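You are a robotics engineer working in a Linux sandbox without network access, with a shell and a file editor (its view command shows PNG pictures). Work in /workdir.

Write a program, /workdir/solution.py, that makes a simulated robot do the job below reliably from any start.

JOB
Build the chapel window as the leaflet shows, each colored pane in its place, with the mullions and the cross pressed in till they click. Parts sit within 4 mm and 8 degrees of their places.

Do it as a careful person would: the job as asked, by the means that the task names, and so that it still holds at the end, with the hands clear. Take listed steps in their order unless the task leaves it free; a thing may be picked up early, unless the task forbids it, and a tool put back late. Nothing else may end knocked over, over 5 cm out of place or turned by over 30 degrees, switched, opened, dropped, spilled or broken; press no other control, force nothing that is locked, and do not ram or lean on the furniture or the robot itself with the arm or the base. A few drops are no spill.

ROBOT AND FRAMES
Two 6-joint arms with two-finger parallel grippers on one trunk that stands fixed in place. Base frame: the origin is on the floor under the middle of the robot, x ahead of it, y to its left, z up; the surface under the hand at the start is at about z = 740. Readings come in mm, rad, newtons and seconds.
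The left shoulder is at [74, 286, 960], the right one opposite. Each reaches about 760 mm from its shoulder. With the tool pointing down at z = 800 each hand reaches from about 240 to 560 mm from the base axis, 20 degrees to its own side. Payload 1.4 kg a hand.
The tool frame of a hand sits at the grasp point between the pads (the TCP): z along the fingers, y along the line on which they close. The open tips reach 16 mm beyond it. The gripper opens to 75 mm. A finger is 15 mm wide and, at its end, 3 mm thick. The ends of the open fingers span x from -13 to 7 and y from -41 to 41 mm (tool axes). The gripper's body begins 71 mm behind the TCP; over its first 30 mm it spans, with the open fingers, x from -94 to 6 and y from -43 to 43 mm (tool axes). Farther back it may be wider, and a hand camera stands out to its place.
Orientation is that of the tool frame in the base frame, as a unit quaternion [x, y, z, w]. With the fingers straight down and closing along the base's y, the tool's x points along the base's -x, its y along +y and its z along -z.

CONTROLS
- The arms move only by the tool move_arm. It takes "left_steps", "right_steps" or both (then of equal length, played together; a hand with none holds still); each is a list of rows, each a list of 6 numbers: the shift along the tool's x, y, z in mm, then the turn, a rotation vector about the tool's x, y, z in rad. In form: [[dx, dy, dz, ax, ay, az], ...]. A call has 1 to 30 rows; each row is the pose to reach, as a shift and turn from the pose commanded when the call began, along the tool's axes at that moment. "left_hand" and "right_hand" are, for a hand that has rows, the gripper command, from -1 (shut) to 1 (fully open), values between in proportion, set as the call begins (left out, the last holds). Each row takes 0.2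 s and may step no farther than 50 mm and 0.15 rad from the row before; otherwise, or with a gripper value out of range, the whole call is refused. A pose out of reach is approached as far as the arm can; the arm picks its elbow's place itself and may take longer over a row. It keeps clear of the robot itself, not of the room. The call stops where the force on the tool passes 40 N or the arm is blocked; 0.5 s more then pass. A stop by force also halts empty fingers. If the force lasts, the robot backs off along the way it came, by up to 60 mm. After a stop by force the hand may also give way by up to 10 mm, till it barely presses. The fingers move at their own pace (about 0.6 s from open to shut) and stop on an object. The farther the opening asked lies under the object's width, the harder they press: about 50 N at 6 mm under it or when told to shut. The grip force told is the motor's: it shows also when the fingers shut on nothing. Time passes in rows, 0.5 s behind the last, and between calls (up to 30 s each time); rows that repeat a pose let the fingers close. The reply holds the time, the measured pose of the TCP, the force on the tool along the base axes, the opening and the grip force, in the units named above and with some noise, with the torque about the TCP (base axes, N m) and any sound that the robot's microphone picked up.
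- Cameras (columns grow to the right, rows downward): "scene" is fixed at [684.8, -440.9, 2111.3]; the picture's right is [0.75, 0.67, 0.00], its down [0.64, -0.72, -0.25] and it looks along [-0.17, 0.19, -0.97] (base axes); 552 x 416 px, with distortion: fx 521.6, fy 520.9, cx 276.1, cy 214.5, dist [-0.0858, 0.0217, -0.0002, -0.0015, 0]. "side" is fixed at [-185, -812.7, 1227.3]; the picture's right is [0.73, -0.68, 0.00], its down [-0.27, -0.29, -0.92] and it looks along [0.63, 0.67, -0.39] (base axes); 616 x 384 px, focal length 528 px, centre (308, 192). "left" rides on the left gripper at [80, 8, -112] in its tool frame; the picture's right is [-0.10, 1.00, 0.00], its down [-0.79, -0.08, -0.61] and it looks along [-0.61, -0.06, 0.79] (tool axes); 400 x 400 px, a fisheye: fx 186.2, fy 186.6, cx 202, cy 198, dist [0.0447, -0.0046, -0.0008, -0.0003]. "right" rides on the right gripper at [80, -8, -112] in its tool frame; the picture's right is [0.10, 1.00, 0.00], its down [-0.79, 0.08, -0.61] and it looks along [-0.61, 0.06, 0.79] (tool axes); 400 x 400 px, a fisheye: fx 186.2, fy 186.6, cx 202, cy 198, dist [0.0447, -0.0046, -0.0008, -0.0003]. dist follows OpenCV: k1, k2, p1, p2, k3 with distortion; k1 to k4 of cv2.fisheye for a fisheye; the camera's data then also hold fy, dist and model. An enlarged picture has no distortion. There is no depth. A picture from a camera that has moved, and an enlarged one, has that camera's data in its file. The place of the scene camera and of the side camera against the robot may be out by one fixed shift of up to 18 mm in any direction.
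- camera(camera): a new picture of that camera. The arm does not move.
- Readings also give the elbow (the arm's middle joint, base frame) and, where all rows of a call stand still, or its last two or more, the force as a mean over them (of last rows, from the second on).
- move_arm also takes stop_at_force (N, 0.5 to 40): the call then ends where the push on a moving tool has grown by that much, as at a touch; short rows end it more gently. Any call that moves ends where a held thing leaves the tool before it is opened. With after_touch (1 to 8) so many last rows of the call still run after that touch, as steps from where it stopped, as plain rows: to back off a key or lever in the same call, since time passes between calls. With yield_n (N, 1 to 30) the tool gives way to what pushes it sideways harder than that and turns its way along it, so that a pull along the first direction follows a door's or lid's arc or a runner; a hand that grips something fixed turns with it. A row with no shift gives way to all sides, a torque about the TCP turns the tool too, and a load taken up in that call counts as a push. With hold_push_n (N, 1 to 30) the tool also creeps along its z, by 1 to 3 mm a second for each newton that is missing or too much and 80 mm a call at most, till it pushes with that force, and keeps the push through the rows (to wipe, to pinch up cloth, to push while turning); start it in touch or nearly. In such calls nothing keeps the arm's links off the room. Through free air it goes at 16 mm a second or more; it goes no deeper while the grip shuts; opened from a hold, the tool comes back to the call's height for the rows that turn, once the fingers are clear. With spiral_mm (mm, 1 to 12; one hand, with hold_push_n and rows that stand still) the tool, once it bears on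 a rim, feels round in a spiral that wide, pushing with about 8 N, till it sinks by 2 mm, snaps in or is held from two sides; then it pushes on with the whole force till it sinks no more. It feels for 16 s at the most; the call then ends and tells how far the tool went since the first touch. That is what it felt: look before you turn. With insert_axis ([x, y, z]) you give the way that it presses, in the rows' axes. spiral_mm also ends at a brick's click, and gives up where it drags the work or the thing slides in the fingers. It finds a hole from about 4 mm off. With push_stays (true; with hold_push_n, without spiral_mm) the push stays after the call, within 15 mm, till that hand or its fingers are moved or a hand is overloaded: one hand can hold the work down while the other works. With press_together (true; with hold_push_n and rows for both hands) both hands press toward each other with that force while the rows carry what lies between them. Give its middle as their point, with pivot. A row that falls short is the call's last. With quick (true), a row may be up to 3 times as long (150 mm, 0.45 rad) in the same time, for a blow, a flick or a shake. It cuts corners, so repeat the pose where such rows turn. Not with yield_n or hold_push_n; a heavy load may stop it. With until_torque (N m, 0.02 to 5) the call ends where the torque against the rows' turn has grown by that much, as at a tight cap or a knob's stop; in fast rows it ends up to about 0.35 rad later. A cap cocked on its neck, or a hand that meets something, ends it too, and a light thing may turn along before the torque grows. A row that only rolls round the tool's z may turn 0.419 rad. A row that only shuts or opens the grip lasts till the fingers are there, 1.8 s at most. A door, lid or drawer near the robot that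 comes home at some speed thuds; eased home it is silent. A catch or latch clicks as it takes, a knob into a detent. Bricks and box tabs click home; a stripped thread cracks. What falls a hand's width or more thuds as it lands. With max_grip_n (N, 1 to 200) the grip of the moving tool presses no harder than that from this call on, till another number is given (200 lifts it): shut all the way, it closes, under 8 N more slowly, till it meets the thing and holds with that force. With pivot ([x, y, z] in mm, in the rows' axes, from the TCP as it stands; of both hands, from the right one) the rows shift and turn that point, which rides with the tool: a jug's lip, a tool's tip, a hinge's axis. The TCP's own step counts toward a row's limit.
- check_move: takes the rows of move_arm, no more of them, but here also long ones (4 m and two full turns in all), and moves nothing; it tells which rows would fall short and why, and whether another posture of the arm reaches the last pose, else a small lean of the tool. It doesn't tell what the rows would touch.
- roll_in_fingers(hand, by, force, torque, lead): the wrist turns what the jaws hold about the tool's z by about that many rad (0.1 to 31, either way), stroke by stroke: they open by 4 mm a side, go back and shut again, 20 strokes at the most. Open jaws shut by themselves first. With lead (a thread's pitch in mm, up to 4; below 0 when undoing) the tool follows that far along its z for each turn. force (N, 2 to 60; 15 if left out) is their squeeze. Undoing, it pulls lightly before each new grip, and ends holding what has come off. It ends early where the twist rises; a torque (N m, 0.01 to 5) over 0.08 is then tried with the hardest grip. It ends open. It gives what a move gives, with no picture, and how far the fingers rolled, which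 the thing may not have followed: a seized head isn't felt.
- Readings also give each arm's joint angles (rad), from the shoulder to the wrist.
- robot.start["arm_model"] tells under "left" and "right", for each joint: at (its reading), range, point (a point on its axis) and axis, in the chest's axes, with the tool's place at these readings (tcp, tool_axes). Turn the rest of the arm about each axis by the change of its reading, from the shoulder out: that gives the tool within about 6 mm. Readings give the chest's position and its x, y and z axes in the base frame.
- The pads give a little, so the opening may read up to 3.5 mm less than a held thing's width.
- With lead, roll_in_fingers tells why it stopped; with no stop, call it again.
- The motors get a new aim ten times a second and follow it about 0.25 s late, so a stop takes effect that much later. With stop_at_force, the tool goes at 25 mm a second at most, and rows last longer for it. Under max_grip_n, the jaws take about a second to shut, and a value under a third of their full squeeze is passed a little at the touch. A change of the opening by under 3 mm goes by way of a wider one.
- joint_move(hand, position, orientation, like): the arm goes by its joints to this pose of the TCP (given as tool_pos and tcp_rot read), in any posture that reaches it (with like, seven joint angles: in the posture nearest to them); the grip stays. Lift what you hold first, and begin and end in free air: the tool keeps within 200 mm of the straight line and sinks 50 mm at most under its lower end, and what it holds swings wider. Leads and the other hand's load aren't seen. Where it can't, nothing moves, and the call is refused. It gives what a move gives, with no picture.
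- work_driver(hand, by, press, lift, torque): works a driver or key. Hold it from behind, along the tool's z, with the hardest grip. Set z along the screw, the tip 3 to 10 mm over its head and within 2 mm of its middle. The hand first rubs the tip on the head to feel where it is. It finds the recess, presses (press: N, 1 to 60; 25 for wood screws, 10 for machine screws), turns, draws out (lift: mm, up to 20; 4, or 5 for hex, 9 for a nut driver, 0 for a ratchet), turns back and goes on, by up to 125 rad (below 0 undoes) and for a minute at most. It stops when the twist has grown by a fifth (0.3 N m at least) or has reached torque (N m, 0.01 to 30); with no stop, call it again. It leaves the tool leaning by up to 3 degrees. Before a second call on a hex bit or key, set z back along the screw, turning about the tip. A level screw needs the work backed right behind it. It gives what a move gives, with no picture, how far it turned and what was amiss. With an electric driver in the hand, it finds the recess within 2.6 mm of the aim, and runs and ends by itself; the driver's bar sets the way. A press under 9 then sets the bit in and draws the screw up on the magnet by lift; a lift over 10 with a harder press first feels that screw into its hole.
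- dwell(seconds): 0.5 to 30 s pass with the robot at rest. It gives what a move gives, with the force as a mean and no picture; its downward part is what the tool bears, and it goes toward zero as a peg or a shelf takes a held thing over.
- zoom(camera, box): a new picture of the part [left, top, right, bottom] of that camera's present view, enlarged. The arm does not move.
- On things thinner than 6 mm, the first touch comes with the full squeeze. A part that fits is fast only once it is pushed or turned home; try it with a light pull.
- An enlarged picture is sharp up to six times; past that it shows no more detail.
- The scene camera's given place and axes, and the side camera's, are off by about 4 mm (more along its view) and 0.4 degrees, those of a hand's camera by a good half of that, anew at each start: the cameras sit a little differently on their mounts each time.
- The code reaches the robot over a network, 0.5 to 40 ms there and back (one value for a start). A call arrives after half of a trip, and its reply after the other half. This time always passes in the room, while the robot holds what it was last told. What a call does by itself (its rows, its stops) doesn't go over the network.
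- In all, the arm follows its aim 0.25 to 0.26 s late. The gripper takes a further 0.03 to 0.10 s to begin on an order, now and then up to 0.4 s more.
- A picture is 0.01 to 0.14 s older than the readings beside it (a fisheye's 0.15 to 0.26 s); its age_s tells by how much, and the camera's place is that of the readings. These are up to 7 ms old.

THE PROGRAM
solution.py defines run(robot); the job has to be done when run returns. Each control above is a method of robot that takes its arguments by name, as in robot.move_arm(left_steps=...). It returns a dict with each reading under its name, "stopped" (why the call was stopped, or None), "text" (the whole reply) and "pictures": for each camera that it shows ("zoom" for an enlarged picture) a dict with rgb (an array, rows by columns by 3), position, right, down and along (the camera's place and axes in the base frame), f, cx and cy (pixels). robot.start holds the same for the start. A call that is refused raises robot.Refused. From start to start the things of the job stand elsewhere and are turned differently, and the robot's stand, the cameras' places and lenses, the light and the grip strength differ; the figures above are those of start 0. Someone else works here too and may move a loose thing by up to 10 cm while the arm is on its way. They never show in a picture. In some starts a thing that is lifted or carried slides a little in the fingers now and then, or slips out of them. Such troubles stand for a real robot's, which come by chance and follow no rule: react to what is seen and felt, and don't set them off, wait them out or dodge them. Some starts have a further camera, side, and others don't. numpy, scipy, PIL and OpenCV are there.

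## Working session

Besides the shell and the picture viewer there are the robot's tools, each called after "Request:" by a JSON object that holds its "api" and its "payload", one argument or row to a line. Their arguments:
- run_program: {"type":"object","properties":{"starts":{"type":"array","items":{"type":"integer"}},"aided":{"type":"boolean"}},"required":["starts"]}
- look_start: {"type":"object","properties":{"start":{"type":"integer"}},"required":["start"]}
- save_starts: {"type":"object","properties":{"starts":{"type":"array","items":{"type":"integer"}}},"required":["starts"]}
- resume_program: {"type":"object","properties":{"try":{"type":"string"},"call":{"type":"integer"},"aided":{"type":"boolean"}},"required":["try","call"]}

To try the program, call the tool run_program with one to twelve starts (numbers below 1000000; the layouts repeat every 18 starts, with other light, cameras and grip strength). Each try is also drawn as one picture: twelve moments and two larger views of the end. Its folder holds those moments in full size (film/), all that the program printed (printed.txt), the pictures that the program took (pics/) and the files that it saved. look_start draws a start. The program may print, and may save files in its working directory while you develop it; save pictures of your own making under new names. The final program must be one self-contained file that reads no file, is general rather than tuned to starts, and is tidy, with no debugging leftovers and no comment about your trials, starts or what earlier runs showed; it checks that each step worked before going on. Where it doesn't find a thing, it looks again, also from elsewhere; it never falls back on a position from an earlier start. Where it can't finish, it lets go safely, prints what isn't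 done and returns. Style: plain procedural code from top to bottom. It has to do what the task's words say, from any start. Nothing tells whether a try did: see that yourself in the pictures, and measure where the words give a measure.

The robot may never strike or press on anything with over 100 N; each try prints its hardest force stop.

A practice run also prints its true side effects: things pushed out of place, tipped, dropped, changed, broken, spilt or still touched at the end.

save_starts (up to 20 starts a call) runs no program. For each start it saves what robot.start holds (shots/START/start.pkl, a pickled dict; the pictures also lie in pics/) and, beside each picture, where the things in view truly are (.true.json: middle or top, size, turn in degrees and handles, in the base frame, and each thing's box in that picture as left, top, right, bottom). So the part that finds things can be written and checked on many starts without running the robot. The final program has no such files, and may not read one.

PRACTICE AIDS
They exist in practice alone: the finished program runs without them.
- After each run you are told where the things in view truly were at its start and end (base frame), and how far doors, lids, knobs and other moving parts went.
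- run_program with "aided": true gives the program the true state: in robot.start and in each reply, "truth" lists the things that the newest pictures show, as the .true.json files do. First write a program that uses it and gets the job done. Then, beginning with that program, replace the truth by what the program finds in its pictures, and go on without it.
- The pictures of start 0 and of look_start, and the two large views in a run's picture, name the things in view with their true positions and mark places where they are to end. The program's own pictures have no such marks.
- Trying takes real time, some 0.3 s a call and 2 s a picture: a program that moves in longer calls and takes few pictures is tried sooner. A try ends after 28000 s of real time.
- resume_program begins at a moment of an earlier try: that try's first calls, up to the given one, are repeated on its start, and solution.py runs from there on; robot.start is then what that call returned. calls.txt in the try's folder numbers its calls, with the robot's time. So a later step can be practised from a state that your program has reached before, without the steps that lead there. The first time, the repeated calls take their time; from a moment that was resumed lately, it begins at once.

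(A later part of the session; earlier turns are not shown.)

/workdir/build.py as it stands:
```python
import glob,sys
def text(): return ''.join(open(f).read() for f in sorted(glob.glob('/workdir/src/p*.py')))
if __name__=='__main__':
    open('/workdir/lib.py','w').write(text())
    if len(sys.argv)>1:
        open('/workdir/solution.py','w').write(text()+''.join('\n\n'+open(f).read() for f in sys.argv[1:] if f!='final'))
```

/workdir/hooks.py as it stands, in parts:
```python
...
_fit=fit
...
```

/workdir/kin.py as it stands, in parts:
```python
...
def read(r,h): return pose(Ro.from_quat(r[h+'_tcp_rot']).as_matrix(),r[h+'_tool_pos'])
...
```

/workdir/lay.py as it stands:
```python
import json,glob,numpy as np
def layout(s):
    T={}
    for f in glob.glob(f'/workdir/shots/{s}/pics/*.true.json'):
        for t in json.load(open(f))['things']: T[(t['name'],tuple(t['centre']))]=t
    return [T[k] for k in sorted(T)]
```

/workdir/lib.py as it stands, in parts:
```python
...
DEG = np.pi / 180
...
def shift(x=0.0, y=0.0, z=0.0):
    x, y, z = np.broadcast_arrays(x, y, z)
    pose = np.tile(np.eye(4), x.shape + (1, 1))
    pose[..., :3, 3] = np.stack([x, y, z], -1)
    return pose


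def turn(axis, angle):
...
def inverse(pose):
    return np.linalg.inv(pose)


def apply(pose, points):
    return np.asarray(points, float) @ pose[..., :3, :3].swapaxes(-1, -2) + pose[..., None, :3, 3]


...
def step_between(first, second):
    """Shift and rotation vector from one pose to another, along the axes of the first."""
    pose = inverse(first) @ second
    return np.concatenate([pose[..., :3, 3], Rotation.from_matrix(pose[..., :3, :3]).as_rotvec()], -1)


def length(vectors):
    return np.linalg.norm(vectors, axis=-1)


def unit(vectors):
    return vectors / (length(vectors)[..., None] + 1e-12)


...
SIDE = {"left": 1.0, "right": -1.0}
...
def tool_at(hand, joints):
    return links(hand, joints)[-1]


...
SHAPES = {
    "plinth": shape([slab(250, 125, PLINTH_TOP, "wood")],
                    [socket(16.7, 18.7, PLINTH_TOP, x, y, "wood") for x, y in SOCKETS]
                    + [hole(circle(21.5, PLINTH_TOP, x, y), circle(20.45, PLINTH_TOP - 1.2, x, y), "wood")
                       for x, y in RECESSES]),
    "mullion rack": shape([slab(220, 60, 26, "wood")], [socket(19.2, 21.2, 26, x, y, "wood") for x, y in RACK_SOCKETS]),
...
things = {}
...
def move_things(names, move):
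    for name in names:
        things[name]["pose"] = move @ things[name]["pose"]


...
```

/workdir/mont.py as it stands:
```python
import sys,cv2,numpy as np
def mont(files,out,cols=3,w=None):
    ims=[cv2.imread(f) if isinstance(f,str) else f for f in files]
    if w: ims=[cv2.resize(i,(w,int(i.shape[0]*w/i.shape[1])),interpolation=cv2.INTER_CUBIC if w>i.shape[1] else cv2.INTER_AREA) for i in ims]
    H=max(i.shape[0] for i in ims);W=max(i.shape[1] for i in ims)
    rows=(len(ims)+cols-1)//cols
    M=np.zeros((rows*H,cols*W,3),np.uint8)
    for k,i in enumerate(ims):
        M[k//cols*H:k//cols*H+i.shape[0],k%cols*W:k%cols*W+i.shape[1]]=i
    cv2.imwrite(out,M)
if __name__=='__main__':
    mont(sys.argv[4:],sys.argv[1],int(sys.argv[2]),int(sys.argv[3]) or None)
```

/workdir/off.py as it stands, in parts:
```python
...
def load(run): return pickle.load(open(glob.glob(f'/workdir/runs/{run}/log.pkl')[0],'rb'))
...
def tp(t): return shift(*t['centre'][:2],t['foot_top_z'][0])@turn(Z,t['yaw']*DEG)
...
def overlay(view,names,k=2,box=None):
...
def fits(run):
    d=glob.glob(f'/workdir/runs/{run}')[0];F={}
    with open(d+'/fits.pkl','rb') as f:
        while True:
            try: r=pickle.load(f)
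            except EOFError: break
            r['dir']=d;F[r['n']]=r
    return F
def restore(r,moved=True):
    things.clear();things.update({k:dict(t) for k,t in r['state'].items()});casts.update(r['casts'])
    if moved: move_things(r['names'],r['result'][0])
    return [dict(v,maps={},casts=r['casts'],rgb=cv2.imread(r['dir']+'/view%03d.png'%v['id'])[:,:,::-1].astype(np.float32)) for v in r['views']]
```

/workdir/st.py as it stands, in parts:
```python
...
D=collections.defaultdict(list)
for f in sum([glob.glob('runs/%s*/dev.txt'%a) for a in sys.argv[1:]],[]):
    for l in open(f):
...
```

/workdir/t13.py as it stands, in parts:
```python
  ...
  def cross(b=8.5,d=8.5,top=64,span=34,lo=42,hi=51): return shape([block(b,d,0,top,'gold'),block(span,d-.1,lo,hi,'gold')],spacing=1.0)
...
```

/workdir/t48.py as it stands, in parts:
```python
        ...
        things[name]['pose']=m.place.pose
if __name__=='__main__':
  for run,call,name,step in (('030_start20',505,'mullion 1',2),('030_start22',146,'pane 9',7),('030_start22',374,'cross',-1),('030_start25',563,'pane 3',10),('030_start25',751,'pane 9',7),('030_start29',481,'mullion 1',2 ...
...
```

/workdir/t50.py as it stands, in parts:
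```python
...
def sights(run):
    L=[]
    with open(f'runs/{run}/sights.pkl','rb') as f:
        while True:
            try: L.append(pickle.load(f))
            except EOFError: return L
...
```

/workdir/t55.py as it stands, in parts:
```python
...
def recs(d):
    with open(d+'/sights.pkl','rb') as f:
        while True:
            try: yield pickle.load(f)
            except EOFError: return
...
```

```bash
cd /workdir && for d in runs/033_start*; do echo "--- $d"; awk '/===== pane/{p=$0; sub(/.*===== /,"",p); sub(/ [a-z]+ pane -> plinth/,"",p); sub(/ cost.*/,"",p); f=1; s=""} f&&/ dip /{x=$0; sub(/.*dip /,"",x); sub(/ tilt.*/,"",x); s=s" | "x} f&&/pop/{s=s" POP"} f&&/let go/{s=s" go"} f&&/PUT|TROUBLE/{ if (s~/POP/ || gsub(/\|/,"|",s)>1 || /TROUBLE/) print p,s; f=0}' $d/dev.txt | tr -s ' ' | cut -c1-260; done
```

```text
--- runs/033_start52
pane 7 right 56 tilt 32 | 0.0 [-0.1 -0.5 -0.7] | 0.0 [-0.5 -0.7 -0.7] go
pane 8 right 56 tilt 48 | 0.0 [0.1 0. 0.9] | 0.0 [-0.1 -0.1 0.5] | 0.3 [-0.3 -0.9 -1.2] go
--- runs/033_start53
pane 4 right 56 tilt 32 POP | 0.0 [-0.5 -0.4 -3. ] go
pane 9 right 5 tilt 32 | 0.0 [ 0.8 0.2 -0.3] | 0.0 [ 0.7 0. -0.4] go
pane 3 right 56 tilt 24 | 0.0 [-0.4 -0. 0.9] | 0.0 [-0.9 -0.3 0.8] | 0.3 [-0.5 -0.6 -2.2] go
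pane 5 right 56 tilt 24 | 0.0 [-0.6 0.1 -0.7] | 0.0 [-0.2 0.1 -2.5] go
pane 8 right 56 tilt 16 | 0.0 [-0.4 0.2 1.3] | 0.0 [-0.3 -0.6 -2.4] go
--- runs/033_start54
pane 7 right 56 tilt 32 | 0.0 [-0.3 0.5 0.9] | 0.0 [ 0.9 0.5 -2.6] go
pane 3 right 56 tilt 24 | 0.0 [0.3 0.2 0.1] | 0.0 [ 0.1 -0.3 -2.3] go
--- runs/033_start55
pane 4 right 56 tilt 40 | 0.0 [-0.1 -0.3 -0.7] | 0.0 [ 0. -0. -0.8] go
pane 9 right 5 tilt 32 | 0.0 [-0.6 0.1 -1.4] go POP
pane 2 green pane -> [ 341. -158.] right 56 tilt 24 | 0.8 [-9. 3.5 1.9] | 0.8 [-8.8 3.7 1.6]
pane 6 right 56 tilt 40 | 0.0 [0.3 0.8 0.6] | 0.0 [ 0.1 1. -1. ] go
pane 7 right 56 tilt 40 | 0.0 [-0.3 0.4 -4. ] go POP
pane 6 blue pane -> [ 397. -529.] right 56 tilt 108 | 0.8 [5.8 3.1 1. ] | 0.8 [6.1 2.9 2. ]
pane 6 blue pane -> [ 325. -167.] right 56 tilt 132 
pane 6 blue pane -> [464. 208.] right 56 tilt 132 
pane 6 blue pane -> [407. 88.] right 56 tilt 132 
pane 6 blue pane -> [335. 246.] right 56 tilt 132 
pane 6 blue pane -> [479. 177.] right 56 tilt 132 
pane 6 left 56 tilt 100 POP | 0.0 [-0.8 -1. 35. ] go
pane 1 right 56 tilt 40 POP | 0.0 [ -1.9 0.3 -16.5] go
pane 8 purple pane -> [382. 72.] right 56 tilt 24 | 0.8 [-3.1 1.4 4.6] | 0.8 [-4.5 2.1 1.9]
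pane 8 left 56 tilt 40 | 0.0 [ 0.2 -0.6 1.6] | 0.0 [ 0.1 0.1 -2.6] go
--- runs/033_start56
pane 2 right 56 tilt 24 POP | 0.0 [ 0.1 0.3 -2.5] go
pane 3 right 56 tilt 40 | 0.0 [-0.5 0.2 0.4] | 0.0 [-0.1 0.2 -1.7] go POP
--- runs/033_start59
pane 6 right 56 tilt 40 | 0.0 [ 0.1 -0. 1.2] | 0.0 [0.2 0. 0.9] | 0.3 [-0. 0.1 0.8] POP | 0.0 [ 0.5 -0.7 -2.4] go
pane 3 right 56 tilt 40 | 0.0 [-0.7 -0. -0.8] | 0.0 [-0.5 0.5 -4.2] go
pane 7 right 56 tilt 40 | 0.0 [ 0.7 -0.4 -0.3] | 0.0 [ 0.7 -0.4 -0.6] go
--- runs/033_start65
pane 9 right 56 tilt 24 | 0.0 [ 0.5 -0.6 0.6] | 0.0 [ 0.3 -0.6 0.2] go
pane 3 right 56 tilt 24 | 0.0 [-0.6 0.1 -0.8] | 0.0 [-0.9 0.3 -2.3] go
pane 7 right 56 tilt 32 POP | 0.0 [-0.4 -0.1 -4.9] go
pane 1 right 56 tilt 24 POP | 0.0 [-0.5 0.6 -4. ] go
--- runs/033_start69
pane 2 right 5 tilt 40 | 0.0 [0.8 1. 2.9] | 0.0 [ 0.7 0.8 -0.6] go
pane 6 right 56 tilt 32 | 0.0 [0. 0.8 0.5] POP | 0.0 [-1.1 1.1 -2.9] go
pane 3 right 56 tilt 40 POP | 0.0 [-0.1 0.9 -4.1] go
pane 8 right 5 tilt 40 POP | 0.0 [-0.2 1. 1.5] | 0.0 [-0. 0.5 1.3] | 0.3 [ 0. -0.3 -0.7] go
```

```bash
cd /workdir && cat > /tmp/z.py <<'E'
exec(open('off.py').read())
F=fits('033_start55');ims=[]
for n,m in ((192,True),(195,False),(195,True),(198,True)):
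    r=F[n];v=restore(r,m)[1]
    ims.append(cv2.resize(overlay(v,r['names'],2),(760,760),interpolation=cv2.INTER_AREA))
mont(ims,'v/a.png',2)
E
python3 /tmp/z.py
```

```text
(no output)
```

View /workdir/v/a.png

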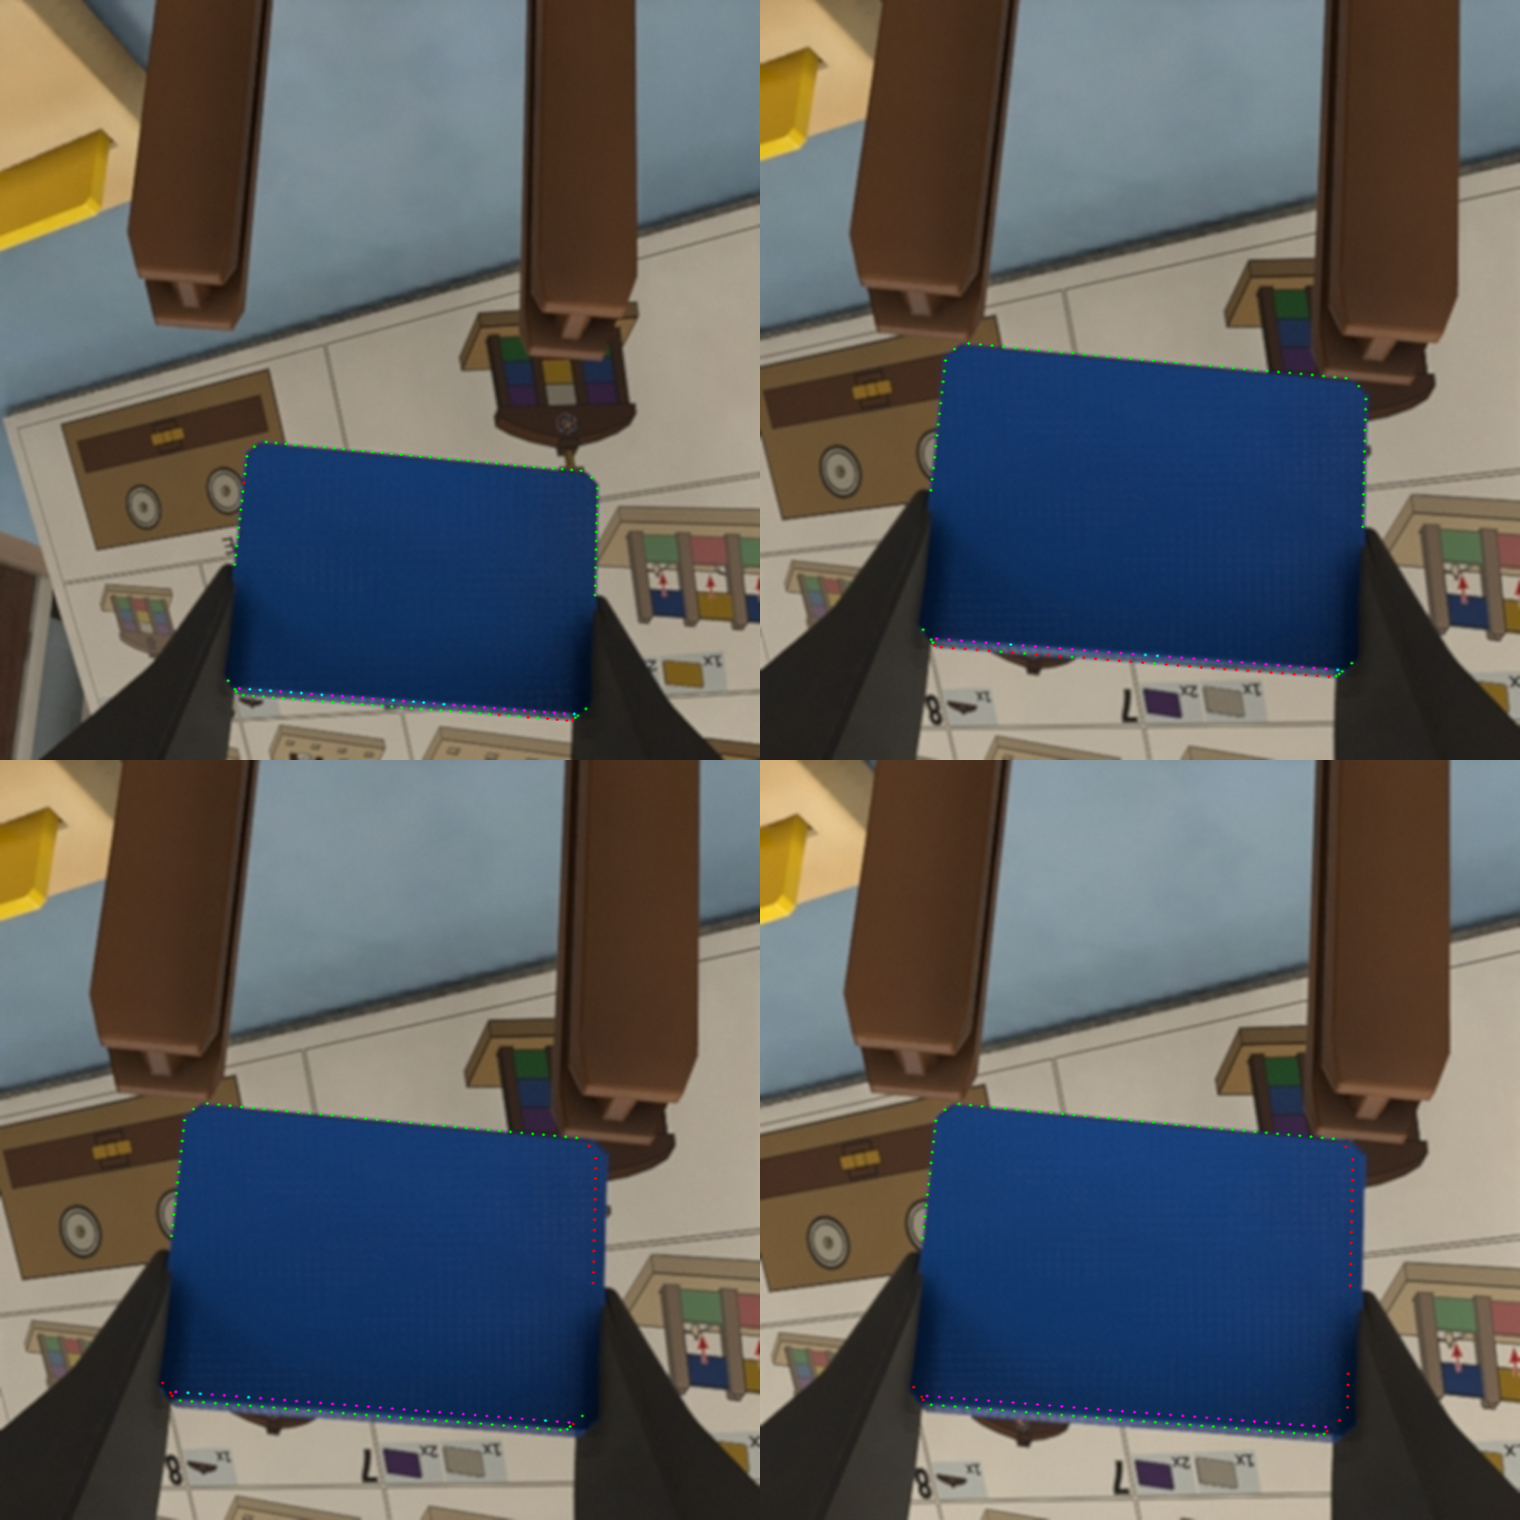

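```bash
cd /workdir && cat > t56.py <<'E'
# replay of the in-hand fits with other rules; error against truth
exec(open('off.py').read())
import multiprocessing as mp
def recs(d):
    with open(d+'/sights.pkl','rb') as f:
        while True:
            try: yield pickle.load(f)
            except EOFError: return
def episodes(run):
    F=fits(run);S=[r for r in recs('runs/'+run)];eps=[];cur=None
    for n in sorted(F):
        r=F[n];nm=r['names'][0];th=r['state'][nm]
        if th['base'] in SIDE and 'finger' not in nm:
            palm=r['state'][th['base']+' palm']['pose']
            if len(r['views'])==1:
                if not cur or cur['looks'] or cur['name']!=nm:
                    cur=dict(run=run,name=nm,hand=th['base'],grip=inverse(palm)@th['pose'],looks=[],shape=th['shape'],n=n);eps.append(cur)
            elif cur and cur['name']==nm and (not cur['looks'] or cur['looks'][-1]['r']['views'][0]['id']!=r['views'][0]['id']):
                s=next((s for s in S if s['fit']>n),None)
                cur['looks'].append(dict(r=r,palm=palm,s=s if s and s['held']==nm and s['base']=='plinth' and s['ok'] and s['n']==2 else None))
    return eps
def error(s,grip):
    T=s['truth'] or [];pl=[t for t in T if 'plinth' in t['name']];sh=s['part']['shape'];pts=SHAPES[sh]['points']
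    tool=tool_at(s['hand'],s['read']+s['after']);pose=tool@grip
    mid=apply(pose,[(pts.min(0)+pts.max(0))/2])[0];c=[t for t in T if sh.split()[-1] in t['name']]
    if not c or not pl: return None
    t=min(c,key=lambda t:length(np.array(t['centre'])-mid));P=s['P1'];Pt=tp(pl[0])
    if Pt[:3,0]@P[:3,0]<0: Pt=Pt@turn(Z,np.pi)
    e=P[:3,:3].T@(mid-P[:3,3])-Pt[:3,:3].T@(np.array(t['centre'])-Pt[:3,3])
    if length(e)>20: return None
    away=P[:3,:3].T@unit(np.r_[(mid-s['eye'][:3,3])[:2],0]);return np.array([e@away,e@np.cross([0,0,1],away),e[2]])
def replay(ep):
    arm=SimpleNamespace(held=ep['name'],grip=ep['grip'],opening=50,width=50);out=[]
    for L in ep['looks']:
        if not L['s']: continue
        views=restore(L['r'],False);arm.tool=L['palm'];things[arm.held]['pose']=arm.tool@arm.grip
        LOG.clear();seen=check_grip(arm,views);s=L['s']
        old=inverse(tool_at(s['hand'],s['read']+s['after']))@s['part']['pose']
        foot=lambda g:(things[arm.held]['pose']@inverse(arm.grip)@g)[:3,3]
        out.append(dict(n=L['r']['n'],new=error(s,arm.grip),old=error(s,old),nom=error(s,ep['grip']),seen=seen,log=list(LOG),
             dn=step_between(ep['grip'],arm.grip),do=step_between(ep['grip'],old),edge=abs(ep['grip'][1,1])>.7))
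    return (ep['run'],ep['name'],ep['shape'],out)
LOG=[];_fit=fit
def fit(*a,**k):
    r=_fit(*a,**k);LOG.append(round(float(r[1]),2));return r
if __name__=='__main__':
    if len(sys.argv)>3: exec(open(sys.argv[3]).read())
    runs=[os.path.basename(d) for p in sys.argv[1].split(',') for d in sorted(glob.glob('runs/%s*'%p))]
    eps=[e for r in runs for e in episodes(r) if sys.argv[2]=='all' or any(k in e['shape'] for k in sys.argv[2].split(','))]
    with mp.Pool(2) as p: R=p.map(replay,eps,1)
    pickle.dump(R,open('/tmp/t56.pkl','wb'));G={}
    for run,name,shape,out in R:
        if not out: continue
        o=out[-1]
        if shape=='cross' or o['new'] is not None and max(length(o['new']),length(o['old']))>2.6:
            print(run[4:],name,o['n'],'edge' if o['edge'] else 'broad','new',o['new'] if o['new'] is None else o['new'].round(1),'old',o['old'] if o['old'] is None else o['old'].round(1),'dn',o['dn'][:3].round(1),(o['dn'][3:]/DEG).round(1),'do',o['do'][:3].round(1),[x['log'] for x in out[:3]])
        if o['new'] is not None: G.setdefault((shape.split()[-1],bool(o['edge'])),[]).append([o['new'],o['old'],o['nom']])
    for k,v in sorted(G.items()):
        v=np.array(v);print(k,len(v),*['%s %s sd %s'%(t,v[:,i].mean(0).round(2),v[:,i].std(0).round(2)) for i,t in enumerate(('new','old','nom'))])
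E
cat > /tmp/v1.py <<'E'
def check_grip(arm,views):
    plumb = arm.tool @ shift(z=5) @ turn(Y, np.arctan2(arm.tool[2, 0], arm.tool[2, 2]))
    axes, best, most = np.kron(np.eye(2), plumb[:3, :3]), None, 0.0
    for spread,margin,order in [((.1,.1,.1,.001,.001,.001),0,-1),((1, 0.6, 1, 0.008, 0.007, 0.008),.02,-1),((1.2, 0.6, 6, 0.008, 0.01, 0.008),.06,1),((10, 0.6, 12, 0.008, 0.25, 0.008),.2,1)]:
        if most + margin < 1:
            move, found, _ = fit([arm.held], views[::order], plumb[:3, 3], axes * spread)
            if found > max(.4, most + margin): best = move
            most = max(most, found)
    if best is not None: move_things([arm.held], best)
    arm.grip = inverse(arm.tool) @ things[arm.held]["pose"]
    return best is not None
E
time python3 t56.py 033 all /tmp/v1.py
```

```text
start52 cross 259 edge new None old None dn [-1.6  0.2 -1.1] [-0.   0.4  0.4] do [-1.9  0.2 -1. ] [[0.88, 0.93, 0.92], [0.93, 0.93, 0.94], [0.96, 0.96]]
start53 cross 342 edge new None old None dn [-1.2  0.3 -0.4] [0.3 0.3 0.1] do [-1.4  0.2 -0.4] [[0.87, 0.92, 0.93], [0.95, 0.95], [0.95, 0.95]]
start54 cross 250 broad new None old None dn [ 0.4  2.  -0.1] [ 0.5 -0.3  0.6] do [0.3 2.4 0.1] [[0.98], [0.88, 0.93, 0.9]]
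start55 pane 6 198 broad new [-0.7 -0.6  0.5] old [ 2.4 -1.4 -1.2] dn [0.3 0.9 1. ] [-0.5 -0.1  0.1] do [-0.4 -2.5 -0.6] [[0.85, 0.95], [0.8, 0.82, 0.84], [0.82, 0.71, 0.78]]
start55 cross 670 edge new None old None dn [-3.5  0.4 -1.4] [ 0.1  0.6 -0.1] do [-0.8  0.7 -0.7] [[0.68, 0.92, 0.9], [0.92, 0.93, 0.93], [0.92, 0.92, 0.92]]
start56 cross 370 broad new None old None dn [ 0.2  0.3 -0.3] [ 0.1 -0.6 -0.5] do [ 0.3  0.4 -0.2] [[0.87, 0.95], [0.99], [0.96, 0.94]]
start59 pane 6 169 broad new [-0.  -0.5  0.2] old [ 3.  -1.2 -1.6] dn [0.1 0.5 0.7] [-0.5 -0.  -0.1] do [-0.6 -3.  -1. ] [[0.89, 0.89, 0.9], [0.84, 0.9, 0.85], [0.9, 0.9, 0.85]]
start59 cross 289 edge new None old None dn [-0.7  0.2 -0.6] [ 0.3  0.2 -0.1] do [ 3.  -0.1 -3.6] [[0.9, 0.95], [0.96, 0.96], [0.96, 0.96]]
start65 cross 278 edge new None old None dn [ 1.3  0.1 -1.1] [ 0.1 -0.3  0.1] do [ 0.   0.1 -0.7] [[0.88, 0.92, 0.88], [0.92, 0.92, 0.94], [0.92, 0.91, 0.93]]
start69 pane 3 173 broad new [-0.5  0.3 -0.6] old [ 2.3 -0.6 -2.2] dn [-0.1  0.2  0.4] [0. 0. 0.] do [-0.9 -2.9 -1.1] [[0.93, 0.94], [0.93, 0.93, 0.86]]
start69 cross 431 edge new None old None dn [ 1.8  0.7 -0.4] [ 0.7 -0.3 -0.2] do [ 1.8  0.7 -0.4] [[0.95, 0.98], [0.97, 0.97]]
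('gable', False) 1 new [-0.33 -0.07 -0.1 ] sd [0. 0. 0.] old [-0.27 -0.03 -0.1 ] sd [0. 0. 0.] nom [-0.42 -0.05 -0.23] sd [0. 0. 0.]
('gable', True) 7 new [-0.38 -0.1   0.35] sd [0.59 0.65 0.54] old [-0.24 -0.01  0.02] sd [0.53 0.63 0.55] nom [-0.41 -0.09  0.37] sd [0.71 0.7  0.52]
('light', False) 6 new [-0.42  0.06  1.17] sd [0.65 0.29 0.64] old [-0.15  0.05  0.97] sd [0.78 0.27 0.68] nom [-0.43  0.08  0.98] sd [0.77 0.31 0.72]
('light', True) 10 new [-0.32 -0.12  1.35] sd [0.63 0.39 0.32] old [ 0.21 -0.13  0.86] sd [0.88 0.4  0.98] nom [ 0.33 -0.1   0.75] sd [1.08 0.4  0.94]
('mullion', False) 21 new [ 0.16  0.12 -0.02] sd [0.75 0.42 0.54] old [0.02 0.12 0.23] sd [0.72 0.42 0.59] nom [ 0.25  0.14 -0.01] sd [0.9  0.44 1.27]
('mullion', True) 3 new [0.85 0.28 0.29] sd [0.7  0.55 0.63] old [0.81 0.28 0.35] sd [0.58 0.55 0.62] nom [ 0.3   0.1  -0.16] sd [1.6  0.66 0.03]
('pane', False) 62 new [-0.45  0.04  0.34] sd [0.64 0.42 0.52] old [-0.72  0.03  0.45] sd [0.91 0.48 0.74] nom [ 0.78 -0.05 -0.6 ] sd [1.04 0.44 0.5 ]
('pane', True) 11 new [-0.29  0.25  0.17] sd [0.91 0.4  0.7 ] old [-0.58  0.18  0.35] sd [0.95 0.4  0.59] nom [ 1.    0.17 -0.8 ] sd [0.8  0.44 0.42]
real	1m51.629s
user	3m33.609s
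sys	0m3.170s
```

```bash
cd /workdir && cat > /tmp/z.py <<'E'
exec(open('off.py').read())
ims=[]
for run,n in (('033_start54',250),('033_start56',370),('032_start48',282),('033_start55',650),('033_start53',342),('033_start69',431)):
    F=fits(run)
    while F[n]['names'][0]!='cross': n-=1
    r=F[n];v=restore(r,True)[1]
    ims.append(cv2.resize(overlay(v,['cross','gable'],2),(660,660),interpolation=cv2.INTER_AREA))
    print(run,n,apply(inverse(things['cross']['pose']),[v['pose'][:3,3]]))
mont(ims,'v/a.png',3)
E
python3 /tmp/z.py
```

```text
033_start54 250 [[ -6.063 143.884  69.898]]
033_start56 370 [[  7.37  144.795  94.483]]
032_start48 282 [[  7.22  141.332  86.88 ]]
033_start55 650 [[-141.947   -8.251   50.004]]
033_start53 342 [[-144.078   -4.374   47.524]]
033_start69 431 [[137.155   5.268  68.71 ]]
```

View /workdir/v/a.png

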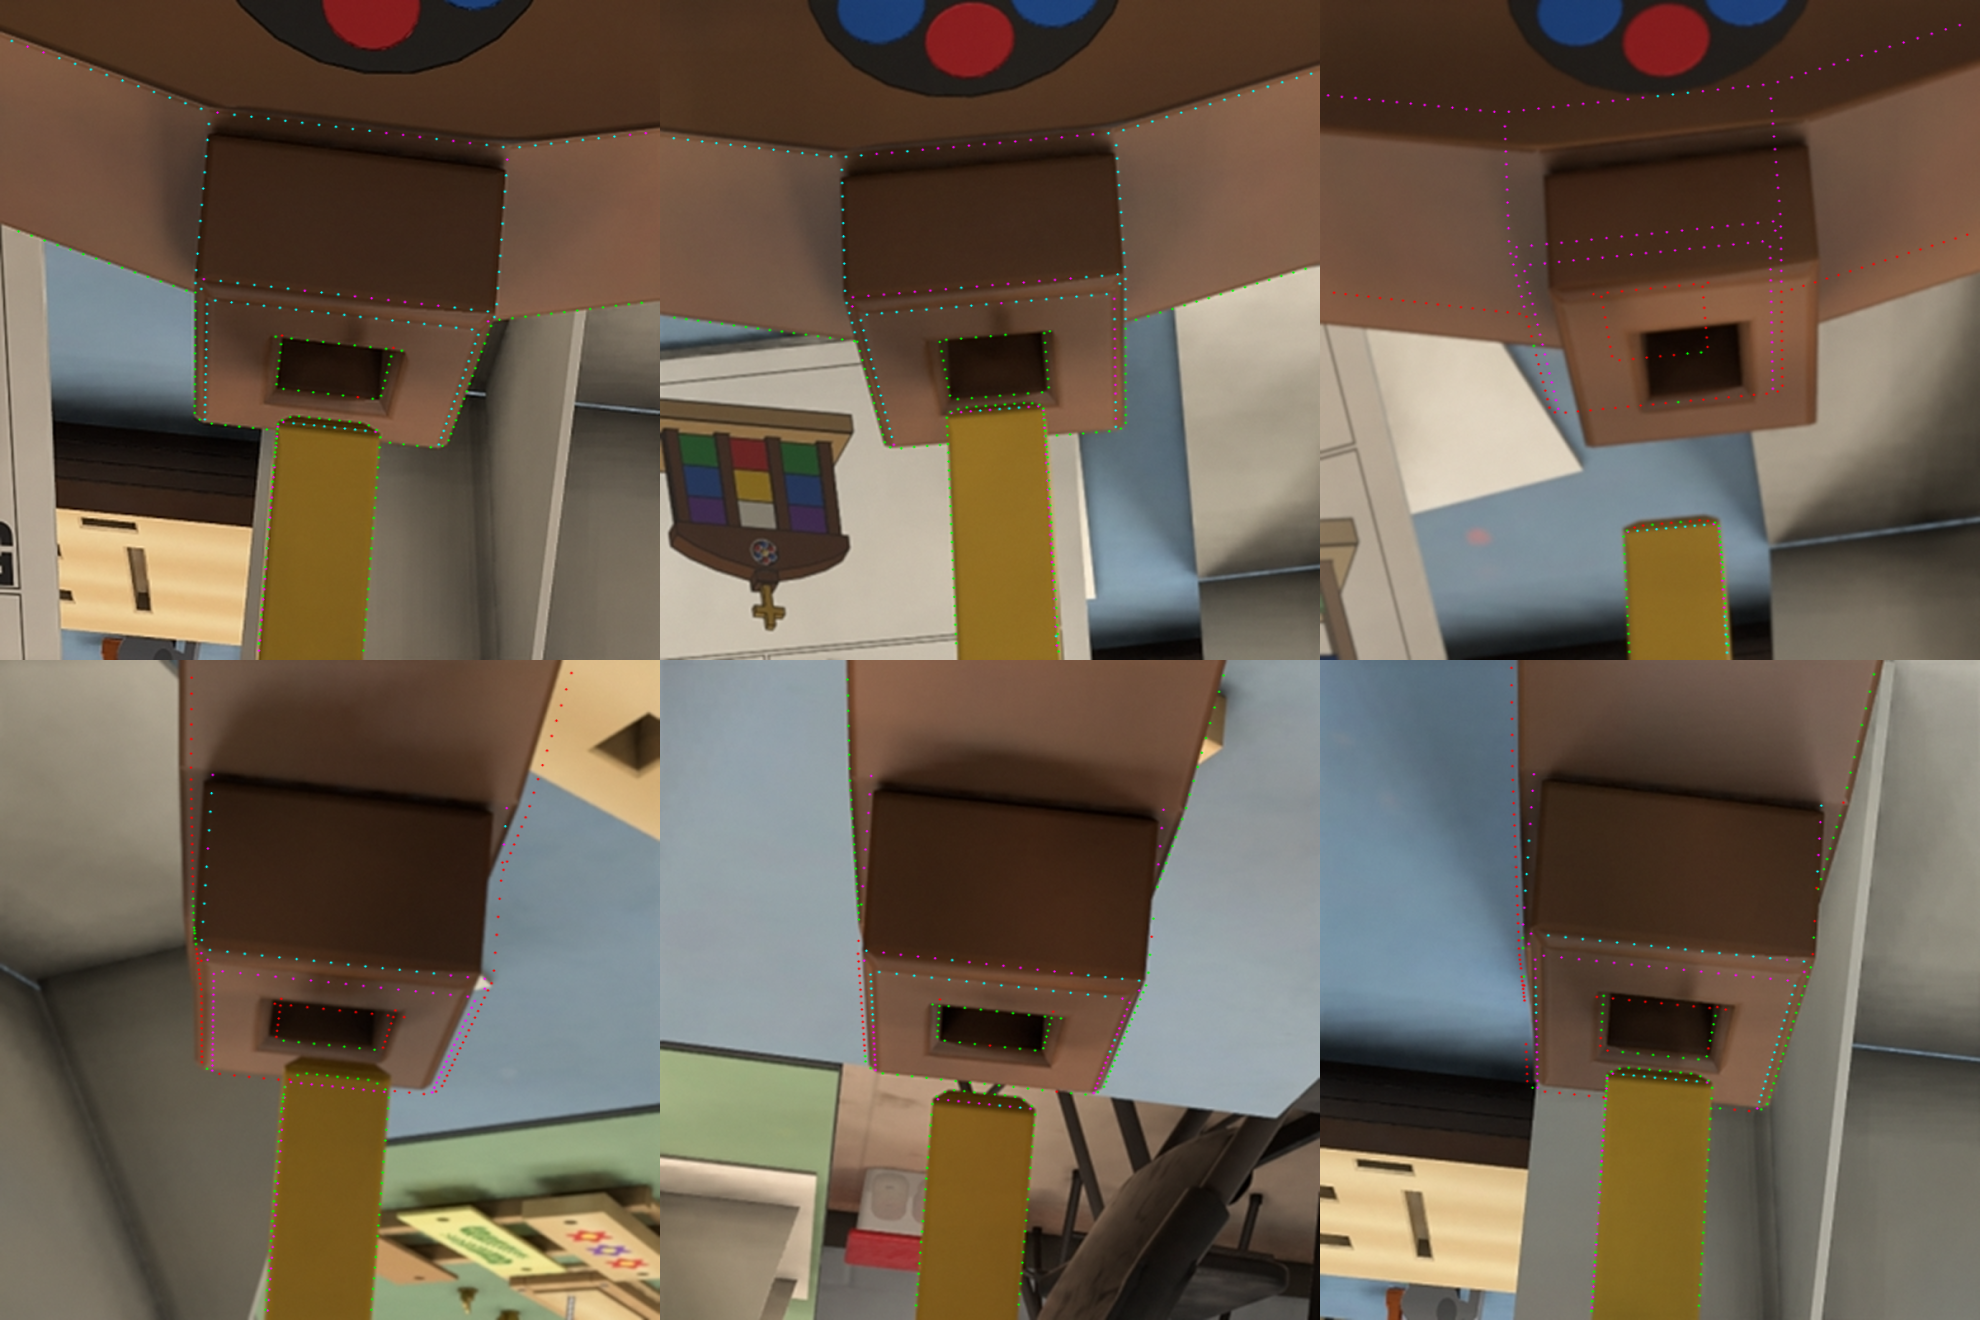

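```bash
cd /workdir && cp -r src src_old11 && cat ed.py && python3 - <<'E'
import re
s=open('t56.py').read()
s=s.replace("s=next((s for s in S if s['fit']>n),None)","s=next((s for s in S if s.get('fit',0)>n),None);m=n\n                while m in F and F[m]['names']==[nm]: m+=1\n                if m not in F or F[m]['state'][nm]['base'] not in SIDE: continue\n                old=inverse(F[m]['state'][th['base']+' palm']['pose'])@F[m]['state'][nm]['pose']")
s=s.replace("dict(r=r,palm=palm,","dict(r=r,palm=palm,old=old,").replace("        if not L['s']: continue\n","")
s=s.replace("old=inverse(tool_at(s['hand'],s['read']+s['after']))@s['part']['pose']","old=L['old']")
s=s.replace("def error(s,grip):\n","def error(s,grip):\n    if not s: return None\n")
s=s.replace("if shape=='cross' or o['new'] is not None and max(length(o['new']),length(o['old']))>2.6:","if max(length(o['dn'][:3]),length(o['do'][:3]))>3.6 or not all(x['seen'] for x in out) or o['new'] is not None and length(o['new'])>2.6:")
open('t56.py','w').write(s)
E
time python3 t56.py 029,031,032 all /tmp/v1.py | sed -E 's/new None old None //' | tr -s ' ' | cut -c1-220
```

```text
def sub(p,a,b,n=1):
    p='/workdir/'+p;s=open(p).read();assert a in s,(p,a);open(p,'w').write(s.replace(a,b) if n==0 else s.replace(a,b,n))
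def between(p,a,b,new):
    p='/workdir/'+p;s=open(p).read();i=s.index(a);j=s.index(b,i) if b else len(s);open(p,'w').write(s[:i]+new+s[j:])
start21 mullion 4 110 broad dn [ 0.2 -0.6 -7.7] [ 0.1 -0.2 0.1] do [ 0.2 -0.6 -7.7] [[0.88, 0.87, 0.98], [0.96, 0.95]]
start21 pane 8 432 broad dn [0.1 3.5 0.4] [0.3 0.1 0.2] do [0.1 3.8 0.4] [[0.81, 0.96], [0.98, 0.98], [0.98, 0.98]]
start21 cross 566 broad dn [ 0.3 -0.3 -0.4] [ 0.4 -0.3 -0.9] do [ 0.1 -4.5 -2.5] [[0.87, 0.85, 0.85], [0.97, 0.97], [0.97, 0.97]]
start28 mullion 4 63 broad dn [ 0.3 0.7 -3.7] [-0. -0.1 -0. ] do [ 0.2 0.7 -3.7] [[0.85, 0.96], [0.98], [0.98, 0.98]]
start28 mullion 3 192 broad dn [-0.4 -5.2 4. ] [-1. 0.2 0.5] do [-0.3 -6.1 3.2] [[0.68, 0.88, 0.97], [0.95, 0.96], [0.96, 0.97]]
start28 cross 548 edge dn [ 0.5 0. -3.8] [-0.1 0.2 -0.2] do [-1.3 0.1 -3.8] [[0.7, 0.94, 0.93], [0.95, 0.96], [0.95, 0.95]]
start42 mullion 3 53 broad dn [-0.2 0.7 -4.2] [ 0.1 -0. 0.2] do [-0.3 -1.2 -6.6] [[0.83, 0.96], [0.97, 0.95]]
start42 mullion 1 83 broad dn [-0.4 -1.4 -4.3] [-0.7 0.1 0. ] do [-0.4 -1.6 -4.7] [[0.82, 0.92, 0.9], [0.86, 0.86, 0.86], [0.91, 0.92, 0.92]]
start42 mullion 2 107 edge dn [0. 0.2 0. ] [-0. -0. 0.] do [-0.3 0.2 -5.8] [[0.9, 0.86, 0.89], [0.89, 0.88, 0.93], [0.9, 0.88, 0.95]]
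start45 gable 299 broad dn [ 0.3 0.1 -6.9] [-0.4 -0.1 -0.1] do [ 0.4 -0.1 -7.4] [[0.07, 0.99], [0.99]]
start40 pane 8 262 edge dn [-1.3 -0.1 -4.8] [-0.1 -0. -0.3] do [-2.1 -0.2 -4.5] [[0.79, 0.75, 0.89], [0.92, 0.93, 0.94]]
start48 pane 7 207 broad dn [0. 5.6 1.5] [-0.2 -0.4 0.2] do [0. 5.9 1.7] [[0.53, 0.93, 0.94], [0.97, 0.98]]
start48 pane 5 233 broad dn [0.3 0.8 1.2] [ 0.1 -0.2 -0.1] do [517.2 637.9 -28.7] [[0.63, 0.73, 0.68, 0.73]]
start49 mullion 2 77 broad dn [ 0.1 5.4 -0.6] [ 1.3 -0.1 0.1] do [ 0.1 5.7 -0.2] [[0.67, 0.89, 0.88], [0.93, 0.95], [0.96, 0.94]]
start50 pane 7 219 broad dn [0.5 4.6 1.6] [ 0.1 -0.1 0.1] do [0.5 4.8 1.7] [[0.84, 0.89, 0.81], [0.87, 0.87, 0.87]]
start50 pane 8 294 broad dn [0.4 3.7 1.5] [ 0. -0. -0.1] do [0.4 3.7 1.5] [[0.85, 0.86, 0.85], [0.83, 0.87, 0.87], [0.88, 0.88, 0.88]]
start51 pane 5 217 broad dn [-0.1 3.5 1. ] [ 0.1 0.2 -0.3] do [-0.1 3.5 1. ] [[0.74, 0.89, 0.88], [0.87, 0.89, 0.87], [0.89, 0.9, 0.89]]
start51 gable 324 edge dn [ 0. 0. -0.] [0. 0. 0.] do [ 0. 0. -0.] [[0.02, 0.03, 0.03, 0.04]]
real	3m37.830s
user	7m4.454s
sys	0m3.851s
```

```bash
cd /workdir && cat > /tmp/z.py <<'E'
import sys;sys.argv=['x']
exec(open('t56.py').read().split("if __name__")[0]);exec(open('/tmp/v1.py').read())
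ep=[e for e in episodes('031_start42') if e['name']=='mullion 2'][0];ims=[]
for L in ep['looks'][:3]:
    for g in (ep['grip'],L['old']):
        v=restore(L['r'],False);things[ep['name']]['pose']=L['palm']@g
        ims.append(cv2.resize(overlay(v[1],[ep['name']],2),(560,560),interpolation=cv2.INTER_AREA))
mont(ims[0::2]+ims[1::2],'v/a.png',3)
E
python3 /tmp/z.py
```

```text
(no output)
```

View /workdir/v/a.png

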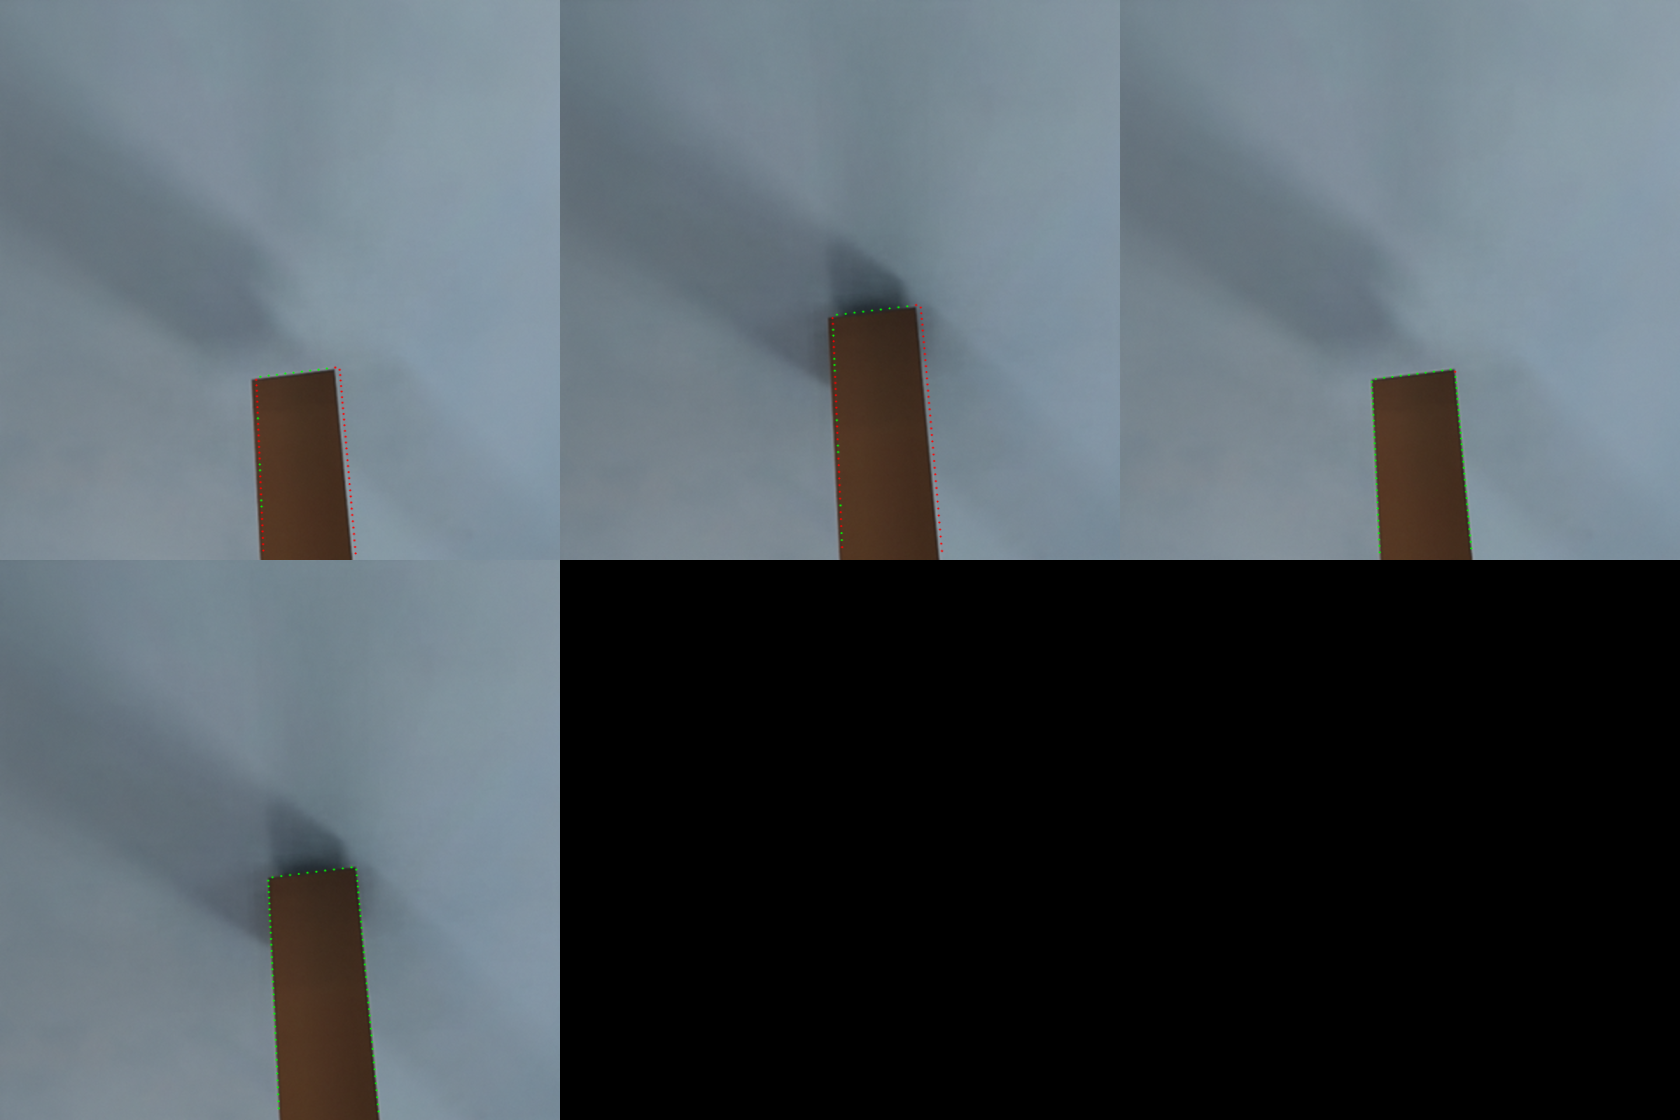

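```bash
cd /workdir && sed -i "s/if e\['name'\]=='mullion 2'\]\[0\]/if e['name']=='mullion 2' and e['looks'] and e['looks'][-1]['r']['n']==107][0]/; s/(560,560)/(440,440)/" /tmp/z.py && python3 /tmp/z.py
```

```text
(no output)
```

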